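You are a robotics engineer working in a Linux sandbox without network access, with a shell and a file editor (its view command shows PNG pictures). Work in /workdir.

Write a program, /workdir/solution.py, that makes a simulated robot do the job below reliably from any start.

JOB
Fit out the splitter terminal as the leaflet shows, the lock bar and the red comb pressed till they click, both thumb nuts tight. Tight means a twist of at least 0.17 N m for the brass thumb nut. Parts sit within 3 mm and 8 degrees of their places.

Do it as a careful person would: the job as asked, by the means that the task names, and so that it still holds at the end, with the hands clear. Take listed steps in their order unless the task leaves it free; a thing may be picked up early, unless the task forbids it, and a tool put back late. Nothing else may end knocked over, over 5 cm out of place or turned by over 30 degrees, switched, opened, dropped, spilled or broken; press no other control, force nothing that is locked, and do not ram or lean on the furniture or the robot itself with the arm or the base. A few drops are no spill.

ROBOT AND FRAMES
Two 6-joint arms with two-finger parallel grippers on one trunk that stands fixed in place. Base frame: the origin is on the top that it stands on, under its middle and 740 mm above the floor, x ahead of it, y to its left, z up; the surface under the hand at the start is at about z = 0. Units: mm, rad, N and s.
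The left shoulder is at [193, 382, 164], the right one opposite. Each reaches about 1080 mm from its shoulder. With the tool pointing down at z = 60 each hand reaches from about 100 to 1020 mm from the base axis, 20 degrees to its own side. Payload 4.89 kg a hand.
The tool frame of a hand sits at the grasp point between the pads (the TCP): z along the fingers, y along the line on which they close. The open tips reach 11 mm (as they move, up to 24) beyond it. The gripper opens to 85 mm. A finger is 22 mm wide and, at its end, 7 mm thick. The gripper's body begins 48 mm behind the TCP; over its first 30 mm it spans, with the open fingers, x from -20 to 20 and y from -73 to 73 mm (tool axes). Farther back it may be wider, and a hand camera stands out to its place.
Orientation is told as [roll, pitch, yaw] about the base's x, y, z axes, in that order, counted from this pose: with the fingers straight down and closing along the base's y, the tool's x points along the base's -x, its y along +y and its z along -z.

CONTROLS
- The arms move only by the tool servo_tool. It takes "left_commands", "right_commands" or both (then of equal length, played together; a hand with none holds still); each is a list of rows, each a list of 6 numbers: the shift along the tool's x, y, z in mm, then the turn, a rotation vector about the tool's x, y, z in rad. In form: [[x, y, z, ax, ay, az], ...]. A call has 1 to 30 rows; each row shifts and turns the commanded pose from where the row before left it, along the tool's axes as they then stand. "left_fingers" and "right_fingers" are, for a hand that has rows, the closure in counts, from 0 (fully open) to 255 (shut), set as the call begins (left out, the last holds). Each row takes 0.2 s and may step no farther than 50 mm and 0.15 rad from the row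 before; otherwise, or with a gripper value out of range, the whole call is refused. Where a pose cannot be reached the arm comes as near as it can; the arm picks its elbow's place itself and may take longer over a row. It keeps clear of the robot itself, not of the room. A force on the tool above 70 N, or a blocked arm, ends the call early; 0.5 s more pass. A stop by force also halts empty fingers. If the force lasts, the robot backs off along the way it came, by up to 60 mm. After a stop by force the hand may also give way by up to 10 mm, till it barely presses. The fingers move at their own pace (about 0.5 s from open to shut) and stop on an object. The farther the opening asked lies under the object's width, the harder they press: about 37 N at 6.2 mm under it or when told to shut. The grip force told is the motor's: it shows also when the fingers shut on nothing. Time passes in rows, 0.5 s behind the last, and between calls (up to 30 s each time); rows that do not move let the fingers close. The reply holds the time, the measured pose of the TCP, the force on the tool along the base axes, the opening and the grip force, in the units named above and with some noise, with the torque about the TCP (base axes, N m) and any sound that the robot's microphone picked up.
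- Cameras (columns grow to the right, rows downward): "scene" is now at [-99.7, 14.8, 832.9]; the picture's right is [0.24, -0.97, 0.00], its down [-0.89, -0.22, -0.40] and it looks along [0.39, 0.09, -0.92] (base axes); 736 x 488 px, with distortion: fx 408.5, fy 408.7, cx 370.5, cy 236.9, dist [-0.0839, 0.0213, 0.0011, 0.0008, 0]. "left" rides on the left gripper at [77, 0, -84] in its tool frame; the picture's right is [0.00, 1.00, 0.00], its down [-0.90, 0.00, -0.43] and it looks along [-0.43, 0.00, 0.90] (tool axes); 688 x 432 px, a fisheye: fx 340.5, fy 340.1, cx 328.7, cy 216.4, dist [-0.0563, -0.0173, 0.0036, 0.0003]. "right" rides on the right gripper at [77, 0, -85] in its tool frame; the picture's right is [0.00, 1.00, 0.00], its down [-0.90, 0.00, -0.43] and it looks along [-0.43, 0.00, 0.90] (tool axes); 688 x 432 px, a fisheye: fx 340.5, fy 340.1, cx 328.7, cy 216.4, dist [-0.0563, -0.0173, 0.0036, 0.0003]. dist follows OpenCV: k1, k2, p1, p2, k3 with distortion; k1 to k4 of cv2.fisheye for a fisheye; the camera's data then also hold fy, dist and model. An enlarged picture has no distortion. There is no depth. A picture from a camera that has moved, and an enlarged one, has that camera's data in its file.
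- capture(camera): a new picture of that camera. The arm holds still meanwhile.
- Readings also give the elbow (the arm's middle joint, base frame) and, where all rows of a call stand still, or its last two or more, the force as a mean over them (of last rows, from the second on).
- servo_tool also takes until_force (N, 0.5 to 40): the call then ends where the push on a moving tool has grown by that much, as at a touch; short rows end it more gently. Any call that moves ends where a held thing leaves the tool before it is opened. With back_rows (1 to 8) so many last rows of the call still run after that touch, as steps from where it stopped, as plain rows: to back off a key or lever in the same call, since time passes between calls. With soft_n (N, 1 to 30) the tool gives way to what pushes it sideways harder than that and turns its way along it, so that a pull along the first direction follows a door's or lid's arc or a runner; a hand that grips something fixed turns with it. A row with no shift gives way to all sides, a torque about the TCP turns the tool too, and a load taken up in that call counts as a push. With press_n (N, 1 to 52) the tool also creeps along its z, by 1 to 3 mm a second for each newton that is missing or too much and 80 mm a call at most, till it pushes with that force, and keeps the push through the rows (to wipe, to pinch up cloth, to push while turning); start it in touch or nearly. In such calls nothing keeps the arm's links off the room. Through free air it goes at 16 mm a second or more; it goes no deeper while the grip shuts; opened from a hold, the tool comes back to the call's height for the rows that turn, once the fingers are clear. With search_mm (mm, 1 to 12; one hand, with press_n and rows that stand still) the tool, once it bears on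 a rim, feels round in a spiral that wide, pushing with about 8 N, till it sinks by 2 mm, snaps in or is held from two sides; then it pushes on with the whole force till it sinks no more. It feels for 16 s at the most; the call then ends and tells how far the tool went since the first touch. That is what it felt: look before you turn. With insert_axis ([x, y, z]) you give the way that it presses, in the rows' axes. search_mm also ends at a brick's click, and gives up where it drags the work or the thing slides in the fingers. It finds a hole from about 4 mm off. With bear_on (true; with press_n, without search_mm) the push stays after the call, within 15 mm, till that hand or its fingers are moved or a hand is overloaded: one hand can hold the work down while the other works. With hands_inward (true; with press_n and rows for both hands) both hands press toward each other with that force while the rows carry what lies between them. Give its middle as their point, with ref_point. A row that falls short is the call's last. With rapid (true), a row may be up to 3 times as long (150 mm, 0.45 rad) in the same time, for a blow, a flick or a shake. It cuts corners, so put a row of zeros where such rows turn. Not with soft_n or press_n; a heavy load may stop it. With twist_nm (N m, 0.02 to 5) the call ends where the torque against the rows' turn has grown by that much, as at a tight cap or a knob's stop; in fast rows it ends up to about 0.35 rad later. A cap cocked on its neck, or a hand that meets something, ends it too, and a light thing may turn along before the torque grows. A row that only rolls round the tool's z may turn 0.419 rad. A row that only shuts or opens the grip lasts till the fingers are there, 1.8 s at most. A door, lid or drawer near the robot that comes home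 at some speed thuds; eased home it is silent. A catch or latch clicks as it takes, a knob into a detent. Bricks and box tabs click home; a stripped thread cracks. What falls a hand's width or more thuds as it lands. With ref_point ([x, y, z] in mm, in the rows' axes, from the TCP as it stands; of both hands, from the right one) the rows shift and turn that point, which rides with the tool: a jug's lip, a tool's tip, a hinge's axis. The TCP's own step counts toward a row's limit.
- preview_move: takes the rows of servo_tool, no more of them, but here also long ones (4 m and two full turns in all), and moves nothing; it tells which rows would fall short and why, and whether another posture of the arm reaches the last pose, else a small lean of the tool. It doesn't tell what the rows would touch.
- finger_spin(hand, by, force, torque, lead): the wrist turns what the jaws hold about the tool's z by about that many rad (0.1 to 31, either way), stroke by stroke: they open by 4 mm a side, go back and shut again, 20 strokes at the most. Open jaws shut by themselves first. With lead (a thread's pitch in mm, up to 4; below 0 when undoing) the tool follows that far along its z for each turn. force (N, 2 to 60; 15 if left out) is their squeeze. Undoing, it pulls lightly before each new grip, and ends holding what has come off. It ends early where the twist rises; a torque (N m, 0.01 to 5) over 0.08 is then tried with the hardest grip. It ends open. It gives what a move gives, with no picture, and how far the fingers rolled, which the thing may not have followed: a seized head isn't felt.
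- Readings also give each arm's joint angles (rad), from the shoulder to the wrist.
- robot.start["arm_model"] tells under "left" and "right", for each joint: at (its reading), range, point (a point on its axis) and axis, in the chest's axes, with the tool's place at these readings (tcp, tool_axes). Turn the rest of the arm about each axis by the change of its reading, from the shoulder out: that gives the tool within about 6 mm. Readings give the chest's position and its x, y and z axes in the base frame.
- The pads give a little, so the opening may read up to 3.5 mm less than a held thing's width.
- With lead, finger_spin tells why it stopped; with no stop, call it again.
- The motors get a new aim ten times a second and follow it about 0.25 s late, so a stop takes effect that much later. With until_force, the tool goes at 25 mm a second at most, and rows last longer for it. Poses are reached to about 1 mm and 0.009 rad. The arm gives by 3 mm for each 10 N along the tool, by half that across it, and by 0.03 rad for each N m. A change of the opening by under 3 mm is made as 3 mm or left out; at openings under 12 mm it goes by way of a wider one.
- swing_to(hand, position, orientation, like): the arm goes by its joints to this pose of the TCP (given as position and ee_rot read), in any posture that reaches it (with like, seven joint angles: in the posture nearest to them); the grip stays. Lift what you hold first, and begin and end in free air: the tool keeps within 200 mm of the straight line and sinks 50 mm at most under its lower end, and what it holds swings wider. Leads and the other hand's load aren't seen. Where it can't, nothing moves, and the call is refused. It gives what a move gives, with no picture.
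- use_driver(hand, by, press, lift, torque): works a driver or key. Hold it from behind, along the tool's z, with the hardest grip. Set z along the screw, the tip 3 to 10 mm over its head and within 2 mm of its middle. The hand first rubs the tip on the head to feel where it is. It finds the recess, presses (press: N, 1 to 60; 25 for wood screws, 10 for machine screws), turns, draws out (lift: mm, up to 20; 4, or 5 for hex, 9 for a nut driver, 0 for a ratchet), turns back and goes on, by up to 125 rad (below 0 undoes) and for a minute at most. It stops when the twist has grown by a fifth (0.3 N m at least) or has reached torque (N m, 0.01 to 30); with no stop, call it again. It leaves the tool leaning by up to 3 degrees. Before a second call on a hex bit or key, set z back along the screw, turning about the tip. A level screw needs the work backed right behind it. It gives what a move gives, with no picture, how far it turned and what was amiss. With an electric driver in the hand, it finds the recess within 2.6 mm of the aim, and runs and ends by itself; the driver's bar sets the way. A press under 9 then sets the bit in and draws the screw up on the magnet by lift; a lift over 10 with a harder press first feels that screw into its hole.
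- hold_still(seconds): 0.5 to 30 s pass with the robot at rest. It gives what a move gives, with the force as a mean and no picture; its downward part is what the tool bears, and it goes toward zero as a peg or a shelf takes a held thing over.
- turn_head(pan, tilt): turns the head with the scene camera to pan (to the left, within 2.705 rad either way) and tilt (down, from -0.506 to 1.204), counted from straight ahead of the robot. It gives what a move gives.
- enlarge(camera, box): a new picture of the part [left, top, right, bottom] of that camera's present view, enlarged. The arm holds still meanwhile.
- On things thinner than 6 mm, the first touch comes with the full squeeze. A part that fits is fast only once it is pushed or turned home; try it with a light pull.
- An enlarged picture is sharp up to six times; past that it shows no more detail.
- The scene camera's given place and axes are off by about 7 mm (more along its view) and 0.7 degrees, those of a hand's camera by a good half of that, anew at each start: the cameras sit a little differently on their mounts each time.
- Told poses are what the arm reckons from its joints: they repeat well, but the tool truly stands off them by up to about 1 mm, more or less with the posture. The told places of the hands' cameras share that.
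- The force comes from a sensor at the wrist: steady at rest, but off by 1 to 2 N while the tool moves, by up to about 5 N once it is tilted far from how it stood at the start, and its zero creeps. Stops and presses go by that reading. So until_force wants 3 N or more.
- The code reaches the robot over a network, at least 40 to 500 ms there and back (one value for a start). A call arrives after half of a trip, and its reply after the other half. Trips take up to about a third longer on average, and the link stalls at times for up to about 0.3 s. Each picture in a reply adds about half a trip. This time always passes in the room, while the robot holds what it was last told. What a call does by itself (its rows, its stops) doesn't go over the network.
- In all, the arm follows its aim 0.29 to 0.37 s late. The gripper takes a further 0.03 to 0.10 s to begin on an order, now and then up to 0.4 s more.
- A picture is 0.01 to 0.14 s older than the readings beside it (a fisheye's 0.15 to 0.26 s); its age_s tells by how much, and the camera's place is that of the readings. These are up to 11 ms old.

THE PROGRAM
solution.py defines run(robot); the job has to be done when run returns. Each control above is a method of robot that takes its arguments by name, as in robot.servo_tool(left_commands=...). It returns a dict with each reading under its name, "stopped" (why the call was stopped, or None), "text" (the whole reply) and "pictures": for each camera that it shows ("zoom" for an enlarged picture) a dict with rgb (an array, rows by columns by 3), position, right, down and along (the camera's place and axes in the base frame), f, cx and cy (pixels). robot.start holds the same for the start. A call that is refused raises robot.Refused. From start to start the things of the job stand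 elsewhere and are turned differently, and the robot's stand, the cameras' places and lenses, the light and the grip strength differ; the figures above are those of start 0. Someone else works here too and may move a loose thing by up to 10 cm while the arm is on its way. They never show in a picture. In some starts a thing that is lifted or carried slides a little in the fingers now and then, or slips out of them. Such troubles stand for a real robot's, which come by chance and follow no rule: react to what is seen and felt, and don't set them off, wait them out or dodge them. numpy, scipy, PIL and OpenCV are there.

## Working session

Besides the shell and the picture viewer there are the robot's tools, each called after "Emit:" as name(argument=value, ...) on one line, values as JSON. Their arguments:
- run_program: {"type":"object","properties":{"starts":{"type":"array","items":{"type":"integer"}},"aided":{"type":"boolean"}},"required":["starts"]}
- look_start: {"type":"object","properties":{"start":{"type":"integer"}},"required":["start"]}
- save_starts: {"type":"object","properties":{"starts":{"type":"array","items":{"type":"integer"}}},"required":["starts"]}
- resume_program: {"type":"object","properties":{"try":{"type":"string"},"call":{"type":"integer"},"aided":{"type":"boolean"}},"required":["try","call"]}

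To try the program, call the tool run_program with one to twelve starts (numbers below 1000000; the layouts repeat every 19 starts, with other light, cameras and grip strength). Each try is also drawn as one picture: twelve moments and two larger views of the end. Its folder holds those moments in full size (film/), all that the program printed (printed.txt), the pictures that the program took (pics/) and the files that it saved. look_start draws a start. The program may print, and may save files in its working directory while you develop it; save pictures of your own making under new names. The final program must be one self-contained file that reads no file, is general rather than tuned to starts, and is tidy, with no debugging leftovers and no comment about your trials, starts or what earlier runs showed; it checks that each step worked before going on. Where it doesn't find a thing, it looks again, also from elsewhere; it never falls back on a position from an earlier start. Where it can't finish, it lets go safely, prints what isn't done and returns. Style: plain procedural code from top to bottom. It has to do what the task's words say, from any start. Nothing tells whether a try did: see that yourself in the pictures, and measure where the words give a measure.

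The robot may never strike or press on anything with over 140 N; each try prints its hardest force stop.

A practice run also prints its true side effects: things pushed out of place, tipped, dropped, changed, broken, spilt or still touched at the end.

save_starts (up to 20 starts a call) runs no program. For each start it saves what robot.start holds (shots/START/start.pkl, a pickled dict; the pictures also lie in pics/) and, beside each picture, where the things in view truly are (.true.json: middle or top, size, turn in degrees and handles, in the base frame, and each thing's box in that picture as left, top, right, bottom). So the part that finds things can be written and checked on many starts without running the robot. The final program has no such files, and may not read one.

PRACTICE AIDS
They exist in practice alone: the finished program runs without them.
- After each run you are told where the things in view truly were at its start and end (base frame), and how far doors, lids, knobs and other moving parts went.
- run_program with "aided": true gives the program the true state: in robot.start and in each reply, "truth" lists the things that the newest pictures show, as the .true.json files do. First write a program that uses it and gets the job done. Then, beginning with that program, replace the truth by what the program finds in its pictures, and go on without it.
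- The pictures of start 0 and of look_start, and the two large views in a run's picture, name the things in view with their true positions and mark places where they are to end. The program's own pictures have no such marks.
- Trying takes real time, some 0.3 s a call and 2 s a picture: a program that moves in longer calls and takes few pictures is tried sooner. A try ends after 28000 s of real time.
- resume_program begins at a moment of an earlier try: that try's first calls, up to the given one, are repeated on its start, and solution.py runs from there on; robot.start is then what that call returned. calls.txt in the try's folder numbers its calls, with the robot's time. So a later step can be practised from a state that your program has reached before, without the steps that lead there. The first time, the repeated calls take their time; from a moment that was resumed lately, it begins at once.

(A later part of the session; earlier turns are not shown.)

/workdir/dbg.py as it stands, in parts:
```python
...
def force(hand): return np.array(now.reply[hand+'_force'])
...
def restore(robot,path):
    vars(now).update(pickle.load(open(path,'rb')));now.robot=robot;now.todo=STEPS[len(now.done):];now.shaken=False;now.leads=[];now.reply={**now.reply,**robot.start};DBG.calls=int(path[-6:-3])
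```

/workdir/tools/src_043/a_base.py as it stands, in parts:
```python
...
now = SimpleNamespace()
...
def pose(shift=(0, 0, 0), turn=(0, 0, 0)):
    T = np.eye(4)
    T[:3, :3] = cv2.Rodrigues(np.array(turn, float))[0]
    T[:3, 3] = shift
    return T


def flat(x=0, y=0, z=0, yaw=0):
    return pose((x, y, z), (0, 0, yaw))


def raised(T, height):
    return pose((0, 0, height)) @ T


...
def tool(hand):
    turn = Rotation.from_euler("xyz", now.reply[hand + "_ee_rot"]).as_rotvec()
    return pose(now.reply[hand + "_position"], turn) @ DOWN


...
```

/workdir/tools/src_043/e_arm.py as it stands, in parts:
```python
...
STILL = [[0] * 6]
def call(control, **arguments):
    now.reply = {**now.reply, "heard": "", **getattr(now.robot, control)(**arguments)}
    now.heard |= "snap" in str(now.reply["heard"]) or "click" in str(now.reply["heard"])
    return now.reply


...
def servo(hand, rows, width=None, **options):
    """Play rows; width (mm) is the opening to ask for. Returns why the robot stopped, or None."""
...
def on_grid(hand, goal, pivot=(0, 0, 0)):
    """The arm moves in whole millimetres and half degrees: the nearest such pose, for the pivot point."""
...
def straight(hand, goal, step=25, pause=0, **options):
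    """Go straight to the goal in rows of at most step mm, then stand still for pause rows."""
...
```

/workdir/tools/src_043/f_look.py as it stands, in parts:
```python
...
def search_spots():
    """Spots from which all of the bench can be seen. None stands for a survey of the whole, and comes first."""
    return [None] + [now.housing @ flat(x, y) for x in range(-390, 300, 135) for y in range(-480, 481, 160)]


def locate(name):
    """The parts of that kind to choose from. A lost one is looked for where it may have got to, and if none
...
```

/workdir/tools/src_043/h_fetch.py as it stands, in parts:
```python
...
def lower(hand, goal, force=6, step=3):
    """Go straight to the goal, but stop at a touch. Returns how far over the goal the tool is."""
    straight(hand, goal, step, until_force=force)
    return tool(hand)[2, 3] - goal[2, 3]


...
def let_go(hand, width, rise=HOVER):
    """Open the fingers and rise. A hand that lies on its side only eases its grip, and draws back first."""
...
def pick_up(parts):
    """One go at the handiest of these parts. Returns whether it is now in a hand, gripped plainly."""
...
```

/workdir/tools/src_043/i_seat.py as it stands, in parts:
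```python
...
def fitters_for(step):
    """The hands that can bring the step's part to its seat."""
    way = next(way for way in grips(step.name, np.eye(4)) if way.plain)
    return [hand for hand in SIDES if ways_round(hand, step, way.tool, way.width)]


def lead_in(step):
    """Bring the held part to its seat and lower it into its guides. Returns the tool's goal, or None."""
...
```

Emit:
resume_program(try="043_start110", call=381)

```text
start 110: the program ran to its end; ended at 1214 s after 124 calls; force stops 2, the hardest at 70 N; side effects: none; picture: runs/046_start110/film.png
truly, at the start (base frame, mm): black splitter block middle [150.0, 162.0, 7.0], turned 117.0 degrees; green duplex adapter middle [254.0, 270.0, 5.0], turned 89.0 degrees; green duplex adapter middle [154.0, 56.0, 5.0], turned -151.0 degrees; green duplex adapter middle [488.0, 305.0, 5.0], turned 162.0 degrees; green duplex adapter middle [278.0, 168.0, 5.0], turned -73.0 degrees; blue duplex adapter middle [354.0, 136.0, 5.0], turned -4.0 degrees; blue duplex adapter middle [370.0, 190.0, 5.0], turned 119.0 degrees; routing drum middle [484.0, 197.0, 10.0], turned -170.0 degrees; cable grommet middle [296.0, 357.0, 8.0], turned -41.0 degrees; tray spacer middle [139.0, -93.0, 9.0], turned 48.0 degrees; routing drum middle [389.0, 368.0, 10.0], turned -127.0 degrees; cable grommet middle [404.0, 115.0, 8.0], turned 2.0 degrees; tray spacer middle [417.0, -490.0, 9.0], turned -75.0 degrees; cream splice cassette middle [229.0, -360.0, 6.0], turned 75.0 degrees; clear cassette cover middle [356.0, -344.0, 8.0], turned -88.0 degrees; orange lock bar middle [454.0, -35.0, 5.0], turned -90.0 degrees
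truly, at the end (base frame, mm): black splitter block middle [335.0, -70.0, 11.0], turned 90.0 degrees; green duplex adapter middle [252.0, -91.0, 19.0], turned -90.0 degrees; green duplex adapter middle [252.0, -7.0, 19.0], turned 90.0 degrees; green duplex adapter middle [252.0, -49.0, 19.0], turned -90.0 degrees; green duplex adapter middle [252.0, 35.0, 19.0], turned -90.0 degrees; blue duplex adapter middle [252.0, -133.0, 19.0], turned 90.0 degrees; blue duplex adapter middle [252.0, -175.0, 19.0], turned -90.0 degrees; routing drum middle [336.0, -175.0, 14.0], turned 166.0 degrees; cable grommet middle [399.0, -115.0, 22.0], turned 90.0 degrees; routing drum middle [335.0, 34.0, 14.0], turned -37.0 degrees; cable grommet middle [399.0, -25.0, 22.0], turned 90.0 degrees; tray spacer middle [335.0, -128.0, 13.0], turned 157.0 degrees; cream splice cassette middle [335.0, -70.0, 27.0], turned 90.0 degrees; clear cassette cover middle [335.0, -70.0, 40.0], turned -90.0 degrees; orange lock bar middle [252.0, -70.0, 29.0], turned -90.0 degrees; brass thumb nut middle [158.0, -142.0, 9.0], turned -36.0 degrees
0 0 0 [ 1.1  0.6 -0.3] -0.30 -> [0.  1.  0.2] -0.30 17s 
2 0 0 [ 0.9  0.3 -0.6] -1.00 -> [-0.5 -1.4 -2.3] -2.40 17s 
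-2 0 0 [-0.3 -0.7  1.5] -2.60 -> [ 0.9 -0.9 -2.6] -2.70 5s it sank and bears again, or is held from two
0 2 0 [ 0.5  1.4 -0.2] -1.70 -> [ 0.3  0.9 -2.2] -2.90 4s the force on the tool passed its limit at 70
0 -2 0 [ 0.4 -0.6 -1.8] -1.90 -> [ 0.2  0.2 -2.9] -2.90 7s it sank and bears again, or is held from two
2 2 0 [ 0.8  0.7 -1.6] -2.10 -> [-1.1  0.  -2.6] -2.60 17s 
-2 2 0 [ 0.1  0.6 -1.7] -1.80 -> [ 0.1  0.7 -1.6] -1.60 15s the force on the tool passed its limit at 70
2 -2 0 [ 0.7  0.2 -0.9] -1.70 -> [-0.6  0.6 -2.8] -2.80 17s 
-2 -2 0 [-0.4 -0.2 -2.2] -2.60 -> [ 0.2  1.6 -3. ] -3.00 17s 
0 0 0.018 [ 0.5  0.4 -0.8] -2.70 -> [-0.5  1.4 -2.7] -2.70 17s 
0 0 -0.018 [ 0.2 -0.1 -1.1] -1.70 -> [ 0.  -0.1 -2.9] -2.90 17s 
1 0 0.009 [ 0.8 -0.4 -1.9] -1.90 -> [-0.5 -0.7 -2.8] -2.10 8s it sank and bears again, or is held from two
1 0 -0.009 [ 0.9  0.3 -1.7] -1.70 -> [-0.1  0.7 -2.6] -2.60 17s 
-1 0 0.009 [-0.3  1.  -2.2] -2.30 -> [ 0.2  0.1 -2.8] -2.80 17s 
-1 0 -0.009 [-0.7 -0.1 -1.7] -1.70 -> [ 0.5 -1.  -2.9] -2.90 7s it sank and bears again, or is held from two
1 1 0.018 [ 0.9  0.5 -2. ] -2.40 -> [-0.3  0.6 -2.6] -2.60 17s 
-1 1 -0.018 [-0.3  0.6 -1.8] -2.30 -> [ 0.3  1.8 -2.8] -2.80 15s it sank and bears again, or is held from two
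0 0 0 [ 0.7  0.7 -2.1] -2.10 -> [-0.5 -1.1 -2.7] -2.80 17s
```

```bash
cd /workdir; cat > exp.py <<'E'
def run(robot):
    restore(robot,'/workdir/runs/043_start110/cp381.pk')
    step=now.todo[0];now.heard, now.slack, now.failed = False, 0, []
    now.unsearched, now.fitters = search_spots(), fitters_for(step)
    while not pick_up(locate(step.name)): pass
    hand=now.held.hand;goal=lead_in(step);base=tool(hand)
    def where(): return (tool(hand)-goal)[:3,3].round(1)
    def rows(points): return [[*d,0,0,0,0] for d in np.diff(points,axis=0).tolist()]
    B=np.array([(0,0),(-1,-1)]+[(x,y*(1 if x else -1)) for x in (-1,0,1) for y in range(-2,3)]+[(0,1),(0,0)])
    methods={'none':None,'across':rows(B),'along':rows(B[:,::-1])}
    def true():
        r=call('capture',camera=hand);t=r['truth'];t=t['things'] if isinstance(t,dict) else t
        return [(x['centre'][2],x['tilt']) for x in t if 'cover' in x['name']]
    for dx,dy,a in [(-1,0,0),(-2,0,0),(2,0,0),(0,2,0),(0,-2,0),(1,1,0),(-2,1,0),(1,-2,0),(-1,-1,0),(0,0,.009),(0,0,-.009),(-1,1,.009),(1,-1,-.009),(0,0,.018)]:
        out=[]
        for name,m in methods.items():
            straight(hand,raised(tool(hand),5),pause=1)
            straight(hand,on_grid(hand,pose((dx,dy,5))@base@flat(yaw=a)),pause=2)
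            lower(hand,raised(tool(hand),-9),10,2);w=where();s=None
            if m: s=servo(hand,m+STILL,press_n=8)
            w1=where();f=force(hand)
            servo(hand,STILL*2,20);z=true();out.append('%s %.1f>%.1f F%.0f %s %s'%(name,w[2],w1[2],np.hypot(*f[:2]),z,str(s or '')[31:70]))
            straight(hand,on_grid(hand,raised(base,z[0][0]-40 if z else 0)),pause=2);servo(hand,STILL*2,5)
            if name=='none' and z and z[0][0]==40: break
        print(dx,dy,a,' | '.join(out))
    let_go(hand,20)
E
./mk
```

```text
(no output)
```

Emit:
resume_program(try="043_start110", call=381, aided=true)

```text
start 110: the program ran to its end; ended at 1354 s after 322 calls; force stops 0; side effects: none; picture: runs/047_start110/film.png
truly, at the start (base frame, mm): black splitter block middle [150.0, 162.0, 7.0], turned 117.0 degrees; green duplex adapter middle [254.0, 270.0, 5.0], turned 89.0 degrees; green duplex adapter middle [154.0, 56.0, 5.0], turned -151.0 degrees; green duplex adapter middle [488.0, 305.0, 5.0], turned 162.0 degrees; green duplex adapter middle [278.0, 168.0, 5.0], turned -73.0 degrees; blue duplex adapter middle [354.0, 136.0, 5.0], turned -4.0 degrees; blue duplex adapter middle [370.0, 190.0, 5.0], turned 119.0 degrees; routing drum middle [484.0, 197.0, 10.0], turned -170.0 degrees; cable grommet middle [296.0, 357.0, 8.0], turned -41.0 degrees; tray spacer middle [139.0, -93.0, 9.0], turned 48.0 degrees; routing drum middle [389.0, 368.0, 10.0], turned -127.0 degrees; cable grommet middle [404.0, 115.0, 8.0], turned 2.0 degrees; tray spacer middle [417.0, -490.0, 9.0], turned -75.0 degrees; cream splice cassette middle [229.0, -360.0, 6.0], turned 75.0 degrees; clear cassette cover middle [356.0, -344.0, 8.0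], turned -88.0 degrees; orange lock bar middle [454.0, -35.0, 5.0], turned -90.0 degrees
truly, at the end (base frame, mm): black splitter block middle [335.0, -70.0, 11.0], turned 90.0 degrees; green duplex adapter middle [252.0, -91.0, 19.0], turned -90.0 degrees; green duplex adapter middle [252.0, -7.0, 19.0], turned 90.0 degrees; green duplex adapter middle [252.0, -49.0, 19.0], turned -90.0 degrees; green duplex adapter middle [252.0, 35.0, 19.0], turned -90.0 degrees; blue duplex adapter middle [252.0, -133.0, 19.0], turned 90.0 degrees; blue duplex adapter middle [252.0, -175.0, 19.0], turned -90.0 degrees; routing drum middle [336.0, -175.0, 14.0], turned 166.0 degrees; cable grommet middle [399.0, -115.0, 22.0], turned 90.0 degrees; routing drum middle [335.0, 34.0, 14.0], turned -37.0 degrees; cable grommet middle [399.0, -25.0, 22.0], turned 90.0 degrees; tray spacer middle [335.0, -128.0, 13.0], turned 158.0 degrees; cream splice cassette middle [335.0, -70.0, 27.0], turned 90.0 degrees; clear cassette cover middle [335.0, -70.0, 40.0], turned -90.0 degrees; orange lock bar middle [252.0, -70.0, 29.0], turned -90.0 degrees; brass thumb nut middle [158.0, -142.0, 9.0], turned -36.0 degrees
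-1 0 0 none 0.8>0.8 F2 [(41.0, 2)]  | across 2.6>1.5 F1 [(40.0, 0)]  | along -1.9>-2.6 F2 [(40.0, 0)] 
-2 0 0 none -0.7>-0.7 F7 [(41.0, 2)]  | across 0.6>0.3 F9 [(41.0, 1)]  | along -0.3>-1.7 F2 [(40.0, 0)] 
2 0 0 none -1.5>-1.5 F4 [(41.0, 2)]  | across 1.5>0.5 F5 [(40.0, 0)]  | along 0.3>-0.8 F8 [(40.0, 0)] 
0 2 0 none -0.9>-0.9 F6 [(42.0, 0)]  | across 2.0>1.7 F7 [(42.0, 0)]  | along -0.3>-0.5 F10 [(42.0, 0)] 
0 -2 0 none 0.6>0.6 F2 [(42.0, 0)]  | across 3.9>3.8 F5 [(42.0, 0)]  | along -0.6>-1.6 F4 [(40.0, 0)] 
1 1 0 none -0.7>-0.7 F2 [(41.0, 2)]  | across 3.2>3.1 F5 [(42.0, 0)]  | along 3.0>2.8 F10 [(41.0, 2)] 
-2 1 0 none -0.3>-0.3 F5 [(41.0, 2)]  | across -0.3>-1.2 F5 [(40.0, 0)]  | along -1.0>-1.4 F8 [(41.0, 1)] 
1 -2 0 none -0.7>-0.7 F6 [(42.0, 0)]  | across 1.0>-0.3 F2 [(40.0, 0)]  | along -1.0>-1.6 F6 [(41.0, 1)] 
-1 -1 0 none -1.4>-1.4 F3 [(41.0, 1)]  | across 1.6>0.5 F1 [(40.0, 0)]  | along -1.4>-2.8 F3 [(40.0, 0)] 
0 0 0.009 none -0.8>-0.8 F2 [(42.0, 0)]  | across 1.2>0.9 F6 [(42.0, 0)]  | along -0.7>-1.4 F2 [(40.0, 0)] 
0 0 -0.009 none -2.5>-2.5 F2 [(40.0, 0)] 
-1 1 0.009 none 0.9>0.9 F1 [(41.0, 1)]  | across 2.2>0.9 F7 [(40.0, 0)]  | along -1.3>-2.4 F3 [(40.0, 0)] 
1 -1 -0.009 none -2.1>-2.1 F5 [(41.0, 1)]  | across 1.3>0.8 F2 [(40.0, 0)]  | along -0.8>-0.8 F5 [(41.0, 1)] 
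0 0 0.018 none -0.5>-0.5 F4 [(42.0, 0)]  | across 1.3>0.2 F4 [(40.0, 0)]  | along -1.3>-2.6 F4 [(40.0, 0)]
```

```bash
cd /workdir; ls; ls src; wc -l src/*.py; cat exp.py; cat mk mkfinal
```

```text
__pycache__
dbg.py
exp.py
meas
mk
mkfinal
pics
runs
shots
solution.py
src
start0
tools
v
a_base.py
b_models.py
c_vision.py
d_find.py
e0_fallen.py
e_arm.py
f_look.py
g_grasp.py
h_fetch.py
i_seat.py
   122 src/a_base.py
   138 src/b_models.py
   214 src/c_vision.py
   178 src/d_find.py
   178 src/e0_fallen.py
   224 src/e_arm.py
   237 src/f_look.py
   210 src/g_grasp.py
   251 src/h_fetch.py
   280 src/i_seat.py
  2032 total
def run(robot):
    restore(robot,'/workdir/runs/043_start110/cp381.pk')
    step=now.todo[0];now.heard, now.slack, now.failed = False, 0, []
    now.unsearched, now.fitters = search_spots(), fitters_for(step)
    while not pick_up(locate(step.name)): pass
    hand=now.held.hand;goal=lead_in(step);base=tool(hand)
    def where(): return (tool(hand)-goal)[:3,3].round(1)
    def rows(points): return [[*d,0,0,0,0] for d in np.diff(points,axis=0).tolist()]
    B=np.array([(0,0),(-1,-1)]+[(x,y*(1 if x else -1)) for x in (-1,0,1) for y in range(-2,3)]+[(0,1),(0,0)])
    methods={'none':None,'across':rows(B),'along':rows(B[:,::-1])}
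    def true():
        r=call('capture',camera=hand);t=r['truth'];t=t['things'] if isinstance(t,dict) else t
        return [(x['centre'][2],x['tilt']) for x in t if 'cover' in x['name']]
    for dx,dy,a in [(-1,0,0),(-2,0,0),(2,0,0),(0,2,0),(0,-2,0),(1,1,0),(-2,1,0),(1,-2,0),(-1,-1,0),(0,0,.009),(0,0,-.009),(-1,1,.009),(1,-1,-.009),(0,0,.018)]:
        out=[]
        for name,m in methods.items():
            straight(hand,raised(tool(hand),5),pause=1)
            straight(hand,on_grid(hand,pose((dx,dy,5))@base@flat(yaw=a)),pause=2)
            lower(hand,raised(tool(hand),-9),10,2);w=where();s=None
            if m: s=servo(hand,m+STILL,press_n=8)
            w1=where();f=force(hand)
            servo(hand,STILL*2,20);z=true();out.append('%s %.1f>%.1f F%.0f %s %s'%(name,w[2],w1[2],np.hypot(*f[:2]),z,str(s or '')[31:70]))
            straight(hand,on_grid(hand,raised(base,z[0][0]-40 if z else 0)),pause=2);servo(hand,STILL*2,5)
            if name=='none' and z and z[0][0]==40: break
        print(dx,dy,a,' | '.join(out))
    let_go(hand,20)
#!/bin/sh
cd /workdir; cat src/*.py dbg.py exp.py > solution.py; python -m py_compile solution.py
#!/bin/sh
cd /workdir; cat src/*.py | grep -v '# DEV$' > solution.py; python -m py_compile solution.py && python tools/order.py solution.py
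```

```bash
cd /workdir; cat src/a_base.py src/e_arm.py src/i_seat.py
```

```text
"""Fit out the splitter terminal: find the parts, seat them in the leaflet's order, check each."""
import itertools
from types import SimpleNamespace

import cv2
import numpy as np
from scipy.optimize import least_squares
from scipy.spatial import ConvexHull
from scipy.spatial.transform import Rotation

# All that is known at the moment: the robot, its last reply, the bench and the parts.
now = SimpleNamespace()


# ---------------------------------------------------------------- poses (4 x 4, mm and rad)

def pose(shift=(0, 0, 0), turn=(0, 0, 0)):
    T = np.eye(4)
    T[:3, :3] = cv2.Rodrigues(np.array(turn, float))[0]
    T[:3, 3] = shift
    return T


def flat(x=0, y=0, z=0, yaw=0):
    return pose((x, y, z), (0, 0, yaw))


def raised(T, height):
    return pose((0, 0, height)) @ T


def twist(six):
    return pose(six[:3], six[3:])


def six_of(T):
    return np.r_[T[:3, 3], Rotation.from_matrix(T[:3, :3]).as_rotvec()]


def inv(T):
    return np.linalg.inv(T)


def carry(T, points):
    return np.asarray(points, float) @ T[:3, :3].T + T[:3, 3]


def yaw_of(T):
    return np.arctan2(T[1, 0], T[0, 0])


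def apart(A, B):
    """Distance between two poses, seen from above."""
    return np.hypot(*(A[:2, 3] - B[:2, 3]))


def near_pose(A, B, shift, turn):
    return (np.abs(six_of(inv(A) @ B)) < np.repeat((shift, turn), 3)).all()


def unit(v):
    return v / np.maximum(np.linalg.norm(v, axis=-1, keepdims=True), 1e-9)


def lies_flat(T):
    """Whether a part at that pose stands upright on the bench."""
    return T[2, 2] > 0.99 and abs(T[2, 3]) < 2.5


def flattened(T):
    return flat(*T[:2, 3], 0, yaw_of(T))


UP = np.array([0.0, 0.0, 1.0])
DOWN = pose(turn=(0, np.pi, 0))
SIDES = {"left": 1, "right": -1}


def other(hand):
    return "left" if hand == "right" else "right"


def tool(hand):
    turn = Rotation.from_euler("xyz", now.reply[hand + "_ee_rot"]).as_rotvec()
    return pose(now.reply[hand + "_position"], turn) @ DOWN


def opening(hand):
    return now.reply[hand + "_gripper_width"]


# ---------------------------------------------------------------- obstacles (boxes) and what moves among them (balls)

def block(T, x0, x1, y0, y1, z0, z1):
    """A box-shaped obstacle: the transform into its own frame and its half sizes."""
    low, high = np.array([x0, y0, z0]), np.array([x1, y1, z1])
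    return inv(T @ pose((low + high) / 2)), (high - low) / 2


def blocks_of(solids, T):
    """A box round each solid; round a wide cylinder, four that make an octagon."""
    blocks = []
    for solid in solids:
        low, high = np.min(solid, 0), np.max(solid, 0)
        middle, (x, y, _) = T @ flat(*(low + high)[:2] / 2), (high - low) / 2
        sides = [(k * np.pi / 4, 0.42 * x) for k in range(4)] if len(solid) > 32 and x > 7 else [(0, y)]
        blocks += [block(middle @ flat(yaw=yaw), -x, x, -y, y, low[2], high[2]) for yaw, y in sides]
    return blocks


def block_gap(balls, blocks):
    gap = np.full(len(balls), 99.0)
    for into, half in blocks:
        out = np.abs(carry(into, balls[..., :3])) - half
        distance = np.linalg.norm(np.maximum(out, 0), axis=-1) + np.minimum(out.max(-1), 0)
        gap = np.minimum(gap, (distance - balls[..., 3]).min(1))
    return gap


def clearance(poses, balls, blocks):
    centres = balls[:, :3] @ poses[:, :3, :3].transpose(0, 2, 1) + poses[:, None, :3, 3]
    return block_gap(np.dstack([centres, np.tile(balls[:, 3], (len(poses), 1))]), blocks)


# ---------------------------------------------------------------- the arms and the room they need

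def tip_depth(width):
    """How far the finger tips reach beyond the TCP at this opening."""
    return np.sqrt(57.1 ** 2 - (width / 2 - 4.9) ** 2) - 32


def links(hand, tcp, axis):
    """The arm's joints, elbow up, for rows of TCP positions and tool axes."""
    side = SIDES[hand]
    shoulder = np.array([60.0, 420 * side, 164]) + 0 * tcp
    wrist = tcp - 242 * axis
    x, y, _ = (wrist - shoulder).T
    heading = np.arctan2(y, x) + side * np.arcsin(134 / np.maximum(np.hypot(x, y), 134))
    ahead = np.stack([np.cos(heading), np.sin(heading), 0 * x], 1)
    inward = side * np.cross(ahead, UP)
    across = side * np.cross(axis, inward)
    fifth = unit(across)
    span = wrist + 100 * fifth - shoulder
    u, v = (span * ahead).sum(1), span[:, 2]
    bend = np.arccos(np.clip((u * u + v * v - 425 ** 2 - 392.2 ** 2) / (2 * 425 * 392.2), -1, 1))
    lift = np.arctan2(u, v) - np.arctan2(392.2 * np.sin(bend), 425 + 392.2 * np.cos(bend))
    elbow = shoulder + 425 * (np.sin(lift)[:, None] * ahead + np.cos(lift)[:, None] * UP)
    free = ((np.hypot(x, y) > 165) & (np.abs(heading) < 2.5) & (bend > 0.3) & (bend < 2.745)
            & (lift > -1.3) & (np.linalg.norm(across, axis=1) > 0.5))
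    return SimpleNamespace(shoulder=shoulder, elbow=elbow, wrist=wrist, fifth=fifth, inward=inward, free=free)


def stance_of(hand, poses):
    """Tool poses as rows of position, lean (two numbers) and the last joint's angle."""
    x, axis, tcp = poses[:, :3, 0], poses[:, :3, 2], poses[:, :3, 3]
    fifth = links(hand, tcp, axis).fifth
    spin = np.arctan2((np.cross(fifth, x) * axis).sum(1), (fifth * x).sum(1))
    return np.c_[tcp, -axis[:, :2], spin]


def poses_of(hand, stances):
    tcp, lean, spin = stances[:, :3], stances[:, 3:5], stances[:, 5:]
    axis = -np.c_[lean, np.sqrt(1 - (lean ** 2).sum(1))]
    fifth = links(hand, tcp, axis).fifth
    x = np.cos(spin) * fifth + np.sin(spin) * np.cross(axis, fifth)
    poses = np.tile(np.eye(4), (len(tcp), 1, 1))
    poses[:, :3] = np.stack([x, np.cross(axis, x), axis, tcp], 2)
    return poses


def hand_balls(width):
    """Balls (x, y, z, radius) that fill the gripper and its camera, in the tool frame."""
    tip, y = tip_depth(width), width / 2
    finger = [(x, y + 3.5, tip - 3.5, 3.5) for x in (-8, -2.7, 2.7, 8)]
    finger += [(x, y + 6.7, tip - z, 6.7) for x in (-5, 5) for z in (12, 22, 33)]
    finger += [(0, y + 14, tip - 55, 20), (0, 40 + width / 7, width / 3 - 73, 22), (0, 46, -85, 24)]
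    body = [(0, 0, -80, 38), (0, 0, -110, 42), (0, 0, -145, 42), (-40, 0, -88, 19), (-40, 0, -115, 19),
            (55, 0, -112, 20), (81, -10, -99, 25), (81, 10, -99, 25)]
    return np.vstack([finger, np.array(finger) * (1, -1, 1, 1), body])


def arm_balls(hand, poses, carried):
    """Balls that fill the arm, as its root, its middle and its end with what that carries."""
    axis, tcp = poses[:, :3, 2], poses[:, :3, 3]
    a = links(hand, tcp, axis)
    side, first = a.inward, a.wrist + 100 * a.fifth
    root = [(a.shoulder - 120 * UP, 72), (a.shoulder - 60 * UP, 62), (a.shoulder + 10 * UP, 62)]
    root += [(a.shoulder + d * side, 62) for d in (60, 110, 160)]
    root += [(a.shoulder + 138 * side + t * (a.elbow - a.shoulder), 55) for t in np.linspace(0.12, 0.88, 7)]
    middle = [(a.elbow + d * side, 60) for d in (160, 80, 7)]
    middle += [(a.elbow + 7 * side + t * (first - 134 * side - a.elbow), 44) for t in np.linspace(0.12, 1, 8)]
    middle += [(first - d * side, 43) for d in (145, 60, 0)]
    end = [(a.wrist + 50 * a.fifth, 42), (a.wrist - 15 * axis, 44), (a.wrist + 45 * axis, 42)]
    end += [(poses[:, :3, :3] @ ball[:3] + tcp, ball[3]) for ball in carried]
    return [np.stack([np.c_[p, np.full(len(p), r)] for p, r in group], 1) for group in (root, middle, end)], a.free


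def mast_balls():
    c, s = np.cos(now.pan), np.sin(now.pan)
    balls = [(0, 0, 10, 56), (0, 0, 55, 42)] + [(d * c, d * s, 92, 26) for d in (-25, 0, 27, 54)]
    balls += [(-100 * t * c, -100 * t * s, 100 + 730 * t, 28 + 50 * t) for t in np.linspace(0.04, 1, 18)]
    return np.array([balls])


def ball_gap(A, B):
    between = np.linalg.norm(A[:, :, None, :3] - B[:, None, :, :3], axis=-1)
    return (between - A[:, :, None, 3] - B[:, None, :, 3]).min((1, 2))


def room_left(hand, poses, carried, beside=None):
    """For each tool pose, the millimetres to spare toward the robot itself and the furniture."""
    poses = np.reshape(poses, (-1, 4, 4))
    (root, middle, end), free = arm_balls(hand, poses, carried)
    there = tool(other(hand)) if beside is None else beside
    partner = np.hstack(arm_balls(other(hand), there[None], hand_balls(85))[0])
    moving = np.hstack([root[:, 3:], middle, end])
    spare = np.min([ball_gap(end, root) - 27 + now.slack, ball_gap(moving, partner) - 27 + now.slack,
                    ball_gap(moving, mast_balls()) - 4, block_gap(moving, now.furniture) - 6,
                    block_gap(np.hstack([middle, end[:, :3]]), now.low_ground)], 0)
    return np.where(free & (np.abs(stance_of(hand, poses)[:, 5]) < 2.97), spare, -99)


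# ---------------------------------------------------------------- moving

STILL = [[0] * 6]


def call(control, **arguments):
    now.reply = {**now.reply, "heard": "", **getattr(now.robot, control)(**arguments)}
    now.heard |= "snap" in str(now.reply["heard"]) or "click" in str(now.reply["heard"])
    return now.reply


def rows_through(poses):
    return [six_of(inv(A) @ B).tolist() for A, B in zip(poses, poses[1:])]


def servo(hand, rows, width=None, **options):
    """Play rows; width (mm) is the opening to ask for. Returns why the robot stopped, or None."""
    if width is not None:
        options[hand + "_fingers"] = int(np.clip(round((85.2 - width) * 3), 0, 255))
    for first in range(0, len(rows), 30):
        if call("servo_tool", **{hand + "_commands": rows[first:first + 30]}, **options)["stopped"]:
            break
    return now.reply["stopped"]


def on_grid(hand, goal, pivot=(0, 0, 0)):
    """The arm moves in whole millimetres and half degrees: the nearest such pose, for the pivot point."""
    here, notch = tool(hand), np.radians(0.5)
    turn = Rotation.from_matrix(goal[:3, :3] @ here[:3, :3].T).as_rotvec()
    T = pose(turn=np.round(turn / notch) * notch) @ here
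    T[:3, 3] += carry(goal, pivot) - carry(T, pivot)
    T[:3, 3] = here[:3, 3] + np.round(T[:3, 3] - here[:3, 3])
    return T


def straight(hand, goal, step=25, pause=0, **options):
    """Go straight to the goal in rows of at most step mm, then stand still for pause rows."""
    start = tool(hand)
    way = six_of(inv(start) @ goal)
    n = int(max(np.linalg.norm(way[:3]) / step, np.linalg.norm(way[3:]) / 0.12)) + 1
    rows = rows_through([start @ twist(way * k / n) for k in range(n + 1)])
    return servo(hand, rows + STILL * pause, **options)


def path_through(hand, stances):
    """Tool poses along a chain of stances, near enough to each other to be the ends of rows."""
    path = [stances[:1]]
    for a, b in zip(stances, stances[1:]):
        poses = poses_of(hand, np.linspace(a, b, 25))
        steps = np.array([six_of(inv(A) @ B) for A, B in zip(poses, poses[1:])])
        size = np.maximum(np.linalg.norm(steps[:, :3], axis=1) / 40, np.linalg.norm(steps[:, 3:], axis=1) / 0.125)
        gone = np.r_[0, np.cumsum(size + 1e-6)]
        share = np.interp(np.linspace(0, gone[-1], int(gone[-1]) + 2)[1:], gone, np.linspace(0, 1, 25))
        path.append(a + share[:, None] * (b - a))
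    return poses_of(hand, np.vstack(path))


def route(hand, goal, carried, beside=None):
    """Free poses from where the hand is to the goal, above all that lies on the bench, or None."""
    def spare(poses):
        low = block_gap(arm_balls(hand, poses, carried)[0][2], now.low_ground)
        return np.minimum(room_left(hand, poses, carried, beside), low)

    ends = np.array([tool(hand), goal])
    first, last = stance_of(hand, ends)
    least = min(0, spare(ends).min()) - 1
    dice = np.random.default_rng(0)
    for attempt in range(250):
        shares = [(), (0.5,), (0, 1), (0.3, 0.7)][attempt and attempt % 3 + 1]
        vias = np.array([first + share * (last - first) for share in shares]).reshape(-1, 6)
        size = min(25 + 3 * attempt, 180)
        vias[:, :3] += dice.normal((0, 0, 0.6), 0.5, (len(vias), 3)) * size
        vias[:, 3:] *= dice.uniform(0.3, 1.1, (len(vias), 3)) ** (attempt > 10)
        stances = np.vstack([first, vias, last])
        if spare(poses_of(hand, stances)).min() > least:
            path = path_through(hand, stances)
            if spare(path).min() > least:
                return path
    return None


def part_balls(name):
    """Balls that fill the lowest and the highest layer of a part."""
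    x, y, z = KINDS[name].size - 4
    along, across = np.linspace(-x, x, int(x / 7) + 2), np.linspace(-y, y, int(y / 10) + 2)
    return np.array(list(itertools.product(along, across, (4, z), [4])))


def carried_by(hand, width=None):
    """Balls that fill the hand, at its present opening or the one asked for, and its load."""
    balls = hand_balls(opening(hand) if width is None else width)
    if now.held and now.held.hand == hand:
        load = part_balls(now.held.name)
        balls = np.vstack([balls, np.c_[carry(now.held.pose, load[:, :3]), load[:, 3]]])
    return balls


def travel(hand, goal, width=None):
    """Go to the goal by a free way. Returns whether the hand got there."""
    for _ in range(3):
        path = route(hand, goal, carried_by(hand, width))
        if path is None or servo(hand, rows_through(path), width):
            return False
        miss = six_of(inv(goal) @ tool(hand))
        if np.linalg.norm(miss[:3]) < 8 and np.linalg.norm(miss[3:]) < 0.04:
            return True
    return False


def rest_pose(hand):
    """High up, with the shoulder turned away from the work."""
    return flat(190, 170 * SIDES[hand], 620, -0.8 * SIDES[hand]) @ DOWN


def rest(hand):
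    return np.linalg.norm(tool(hand)[:3, 3] - rest_pose(hand)[:3, 3]) < 15 or travel(hand, rest_pose(hand))


def turn_head(pan):
    """Turn the head, once both arms are out of its way. Returns whether it stands so."""
    if pan != now.pan and rest("left") and rest("right"):
        call("turn_head", pan=pan, tilt=1.2)
        now.pan = pan
    return pan == now.pan


# ---------------------------------------------------------------- seating a part

def seat(name, x, y, z, entry):
    """A part's place in the housing, and how far over it the part meets its guides."""
    return SimpleNamespace(name=name, pose=flat(x, y, z, np.pi / 2), entry=entry)


STEPS = ([seat("green adapter", -83, y, 14.1, 10.4) for y in (105, 63, 21, -21)]
         + [seat("blue adapter", -83, y, 14.1, 10.4) for y in (-63, -105)]
         + [seat("lock bar", -83, 0, 24, 9.3)]
         + [seat("grommet", 63.5, y, 14.3, 16.7) for y in (45, -45)]
         + [seat("drum", 0, y, 4.2, 12.6) for y in (105, -105)]
         + [seat("splitter", 0, 0, 4.2, 6.6)]
         + [seat("spacer", 0, y, 4.2, 49.7) for y in (58, -58)]
         + [seat("cassette", 0, 0, 22.2, 31.7), seat("comb", 0, 0, 24.2, 4.7), seat("cover", 0, 0, 33.2, 20.7)]
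         + [seat("thumb nut", 0, y, 35.7, 18.2) for y in (58, -58)])
# How far over its seat a part may rest before it is pressed or screwed home.
PROUD = {"lock bar": 2.1, "comb": 2.6, "thumb nut": 10}
CLICKS = ("lock bar", "comb")
TORQUE = 0.25


def sight_load(view):
    """The held part's pose in the tool frame, or None: as it was gripped, or slid down, or along."""
    gripped, notch = now.held.gripped, 1 / max(25, KINDS[now.held.name].size[0])
    slid = [gripped @ pose((0, 0, z), (0, k * notch, 0))
            for z in np.arange(-9, 3.1, 0.75) for k in (0, -1, 1, -2, 2, -4, 4)]
    guesses = [(0, fit_load(view, [gripped], (0, 0), (0.5, 0.5, 0.3, 0.003, 0.003))),
               (0.05, fit_load(view, slid[::7], (0, 1), (0.3, 0.5, 1.5, 0.003, 0.005))),
               (0.12, fit_load(view, [gripped], (8, 1.5), (2, 0.7, 0.4, 0.003, 0.003))),
               (0.16, fit_load(view, slid, (2, 1), (1, 0.5, 1.5, 0.003, 0.02)))]
    _, (quality, seen) = max(guesses, key=lambda g: g[1][0] - g[0] - 0.06 * max(0, (inv(gripped) @ g[1][1])[2, 3]))
    log("  load", six_of(inv(gripped) @ seen) * np.repeat((1, 1000), 3), quality, *[(six_of(inv(gripped) @ g[1])[[0, 2, 4]] * (1, 1, 1000)).round(1).tolist() + [round(float(g[0]), 2)] for _, g in guesses])  # DEV
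    return seen if quality > 0.3 else None


def sight_seat(view, step):
    """The step's seat as this picture has it. Parts in the housing and in the hand hide some of it."""
    H = now.housing
    screens = [(KINDS[done.name], H @ done.pose) for done in now.done if done.name != "cover"]
    load = [(KINDS[now.held.name], tool(now.held.hand) @ now.held.pose)] if now.held else []
    centre = H @ flat(*step.pose[:3, 3])
    x = adjust(HOUSING, [dict(view, screens=view["screens"] + screens + load)],
               lambda v, x: inv(v["eye"]) @ centre @ twist(x) @ inv(centre) @ H,
               (1, 1, 0.7, 0.002, 0.002, 0.004), 1.5 * np.array(close_reaches(view, centre)) - (0, 0, 0, 1.5, 1.25))
    place = centre @ twist(x) @ inv(centre) @ H @ step.pose
    log("  seat", x * np.repeat((1, 1000), 3))  # DEV
    if step.name == "comb":
        tray = fit(KINDS["cassette"], dict(view, screens=view["screens"] + load), place @ flat(z=-2),
                   (1, 1, 0.3, 0.002, 0.002, 0.01), close_reaches(view, place))
        place = tray @ flat(z=2)
    return place


def view_of_seat(hand, step):
    x, y, _ = KINDS[step.name].size + 45
    return snap(hand, now.housing @ step.pose, slab(x, y, 0, step.entry + 20))


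def in_seat(step, off, play=2.5):
    """Whether a part that is so far off its seat (a pose in the seat's frame) counts as sitting in it.
    play is what it may be off in height."""
    turn = abs(np.sin(yaw_of(off))) * KINDS[step.name].turns
    return np.linalg.norm(off[:3, 3] / (2.5, 2.5, play)) < 1 and off[2, 2] > np.cos(0.08) and turn < 0.08


def sits_right(view, step, least):
    """Whether the picture shows the step's part in its seat, with at least that share of its edges."""
    kind, place = KINDS[step.name], sight_seat(view, step)
    view = dict(view, screens=view["screens"] + [(HOUSING, place @ inv(step.pose))])
    there = fit(kind.near, view, search(kind.near, view, [place], 1.5, 0.5),
                (1, 1, 1, 0.01, 0.01, 0.01 * kind.turns + 1e-4), close_reaches(view, place))
    show("seated", view, [(kind.near, there)])  # DEV
    log("  seated", six_of(inv(place) @ there) * np.repeat((1, 1000), 3), agreement(kind.near, view, there, 2))  # DEV
    return agreement(kind.near, view, there, 2) > least and in_seat(step, inv(place) @ there)


def press_home(hand, step):
    """Press the part down with the shut fingers, harder each time, till it clicks. A part that stands
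    too high is not forced; one that lies low and doesn't click is upside down. Returns whether it clicked."""
    place, height = now.housing @ step.pose, KINDS[step.name].size[2] + tip_depth(0)
    turn = np.pi * round(yaw_of(inv(place) @ tool(hand) @ DOWN) / np.pi)
    for x in (0, 110, -110) if step.name == "lock bar" else (0, 0):
        goal = place @ flat(x, 0, height, turn) @ DOWN
        straight(hand, raised(goal, 18), width=0, pause=2, until_force=12)
        short = lower(hand, raised(goal, -5), 5) - 5
        log("touch", x, short)  # DEV
        low = now.reply["stopped"] and short < PROUD[step.name]
        for depth in (7, 5, 4, 3) if low else ():       # the arm gives by 3 mm for each 10 N
            stopped = servo(hand, [[0, 0, 1, 0, 0, 0]] * depth + STILL * 2)
            log("press", tool(hand)[2, 3] - goal[2, 3], force(hand), now.heard)  # DEV
            if stopped or now.heard:
                break
        servo(hand, [[0, 0, -6, 0, 0, 0]] * 4)
        straight(hand, raised(goal, 18))
        if now.heard or not low:
            break
    straight(hand, raised(goal, HOVER - 20))
    servo(hand, STILL, 2 * KINDS[step.name].size[1] + 14)
    if not now.heard:
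        lose(step.name, turned_over(step.name, place) if low else place)
    return now.heard


def screw_down(hand):
    """Run the nut down its stud till the twist reaches TORQUE, twice over. Returns whether it did."""
    tight, start = 0, tool(hand)
    for _ in range(7):
        stopped = call("finger_spin", hand=hand, by=31, force=15, torque=TORQUE, lead=1.0)["stopped"]
        log("spin", tool(hand)[:3, 3] - start[:3, 3], stopped, now.reply["fingers rolled"], now.reply["strokes"])  # DEV
        tight = tight + 1 if stopped and "torque asked" in stopped else 0
        if tight == 2:
            return start[2, 3] - tool(hand)[2, 3] > 3
    return False


def ways_round(hand, step, held, width):
    """The half turns with which the hand, holding the part so (the tool in its frame), has room at the seat."""
    return [flip for flip in (np.eye(4), flat(yaw=np.pi))
            if room_around(hand, (now.housing @ step.pose @ flip @ held)[None], hand_balls(width)) > 0]


def fitters_for(step):
    """The hands that can bring the step's part to its seat."""
    way = next(way for way in grips(step.name, np.eye(4)) if way.plain)
    return [hand for hand in SIDES if ways_round(hand, step, way.tool, way.width)]


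def lead_in(step):
    """Bring the held part to its seat and lower it into its guides. Returns the tool's goal, or None."""
    held, hand = now.held, now.held.hand
    flips = ways_round(hand, step, inv(held.pose), held.width)
    if not flips:
        return None
    flip = min(flips, key=lambda F: abs((step.pose @ F @ inv(held.pose) @ flat(80))[1, 3]))
    goal = now.housing @ step.pose @ flip @ inv(held.pose)
    if not travel(hand, raised(goal, HOVER + 4 - step.pose[2, 3])):
        return None
    for attempt in range(4):
        if straight(hand, raised(goal, step.entry + 6), 10, pause=2) or not holding():
            return None
        view = view_of_seat(hand, step)
        seen = sight_load(view)
        show("load", view, [(KINDS[step.name].near, tool(hand) @ (held.pose if seen is None else seen))])  # DEV
        if seen is None:
            return None
        held.pose = seen
        goal = sight_seat(view, step) @ flip @ inv(held.pose)
        straight(hand, on_grid(hand, raised(goal, step.entry + 3), held.pose[:3, 3]), pause=2)
        miss = six_of(inv(raised(goal @ held.pose, step.entry + 3)) @ tool(hand) @ held.pose) * np.repeat((1, 1000), 3)  # DEV
        lower(hand, raised(tool(hand), -round(step.entry + 6)), 10 + 3 * attempt, 2)
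        short = tool(hand)[2, 3] - goal[2, 3]
        log("insert", step.name, "miss", miss[[0, 1, 5]], "short", short, force(hand), now.reply["stopped"])  # DEV
        if attempt and PROUD.get(step.name, 2.5) <= short < step.entry + 3 and holding():
            servo(hand, STILL * 3, press_n=12, search_mm=3)
            short = tool(hand)[2, 3] - goal[2, 3]
            log("search", short, (tool(hand) - goal)[:2, 3], now.reply["stopped"])  # DEV
        if short < PROUD.get(step.name, 2.5) and holding():
            return goal
    return None


def put_in(step):
    """Seat the held part, make it fast and check it. Returns whether that worked."""
    hand, width = now.held.hand, now.held.width
    if lead_in(step) is None:
        log("LEAD-IN FAILED", now.reply["stopped"], opening(hand))  # DEV
        if holding() and other(hand) in fitters_for(step):
            now.fitters = [other(hand)]
        put_aside()
        return False
    fast = step.name != "thumb nut" or screw_down(hand)
    let_go(hand, width + (4 if step.name == "comb" else 8), HOVER + 10 - step.pose[2, 3])
    if step.name in CLICKS and not press_home(hand, step):
        return False
    least = 0.35 if step.name == "cover" else 0.5       # the cover is clear, and its edges are faint
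    if fast and (step.name == "thumb nut" or sits_right(view_of_seat(hand, step), step, least)):
        return True
    log("NOT SEATED", fast)  # DEV
    lose(step.name, now.housing @ step.pose)
    return False


def finish_in_seat(step):
    """A part has been found in its seat: press it home if it needs that. Returns whether it is done."""
    if step.name not in CLICKS:
        return step.name != "thumb nut"
    for hand, turn in itertools.product(SIDES, (0, np.pi)):
        goal = now.housing @ step.pose @ flat(0, 0, KINDS[step.name].size[2] + tip_depth(0), turn) @ DOWN
        if (room_around(hand, goal[None], hand_balls(0)) > 0 and rest(other(hand))
                and travel(hand, raised(goal, HOVER - 20), 0)):
            return press_home(hand, step)
    return False


def lies_open(step):
    """Whether a fitted part sits loose in its seat, easy to see and with no larger one on top of it."""
    larger = [top for top in now.done if KINDS[top.name].size[0] >= KINDS[step.name].size[0]]
    return step.name not in (*PROUD, "cover") and not any(
        top.pose[2, 3] > step.pose[2, 3] and covers(top.name, top.pose, step.pose[:3, 3], 0) for top in larger)


def check_fitted():
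    """After a mishap at the housing, look at the fitted parts from three sides. If one has left its seat,
    its step comes next again. Returns whether all sit right."""
    views = pictures_of(now.housing @ flat(-25), 3, 165)
    shifted = [step for step in now.done
               if len(views) > 1 and lies_open(step) and not any(sits_right(view, step, 0.4) for view in views)]
    for step in shifted[:1]:
        now.done, now.todo = [done for done in now.done if done is not step], [step] + now.todo
        now.leads, now.fallen = [], None
        lose(step.name, now.housing @ step.pose)
    now.shaken = False
    log("audit", len(views), [(step.name, step.pose[1, 3]) for step in shifted])  # DEV
    return not shifted


def fit_part(step):
    """Fetch the step's part and seat it, again and again if it gets away. Returns whether that worked."""
    now.heard, now.slack, now.failed, trusting = False, 0, [], True
    now.unsearched, now.fitters = search_spots(), fitters_for(step)
    for _ in range(40):
        if now.heard and step.name in CLICKS:
            return True
        now.heard, parts = False, locate(step.name)
        if not parts or (now.shaken and lies_flat(parts[0].pose) and not check_fitted()):
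            break
        if trusting and in_seat(step, inv(now.housing @ step.pose) @ parts[0].pose, 7 if step.name in CLICKS else 2.5):
            strike_off(parts[0])
            trusting = finish_in_seat(step)
            log("in seat", trusting)  # DEV
            if trusting:
                return True
        elif pick_up(parts):
            trusting = True
            if put_in(step):
                return True
    return False


def start_up(robot):
    now.robot, now.reply, now.held, now.heard, now.shaken = robot, robot.start, None, False, False
    now.todo, now.done, now.parts, now.ghosts, now.spoilt, now.leads = list(STEPS), [], [], [], [], []
    now.last_seen, now.fallen = {}, None
    now.pan, now.slack, now.furniture, now.low_ground = robot.start["head pan, tilt"][0], 0, [], []
    now.mount = {camera: np.eye(4) for camera in ("left", "right", "scene")}
    now.on_tool = {hand: inv(tool(hand)) @ told_pose(robot.start["pictures"][hand]) for hand in SIDES}
    now.wide = {camera: as_view(robot.start["pictures"][camera], camera) for camera in now.mount}


def fit_out():
    """Take the leaflet's steps in their order, as far as they go."""
    survey()
    log([(p.name[:7], round(p.quality * 100)) for p in now.parts]); checkpoint()  # DEV
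    for _ in range(2 * len(STEPS)):
        step = now.todo[0]
        if fit_part(step):
            now.done.append(now.todo.pop(0))
            now.leads, now.fallen = [], None
            checkpoint()  # DEV
        if not now.todo or now.todo[0] is step:
            return


def run(robot):
    start_up(robot)
    try:
        if set_up():
            fit_out()
        else:
            print("The terminal's housing was not found.")
    except robot.Refused as refusal:
        print("The robot refused a call:", refusal)
    if now.held:
        put_aside()
    for hand in SIDES:
        rest(hand)
    print("Not done: " + ", ".join(wanted()) if now.todo else "The terminal is fitted out.")
```

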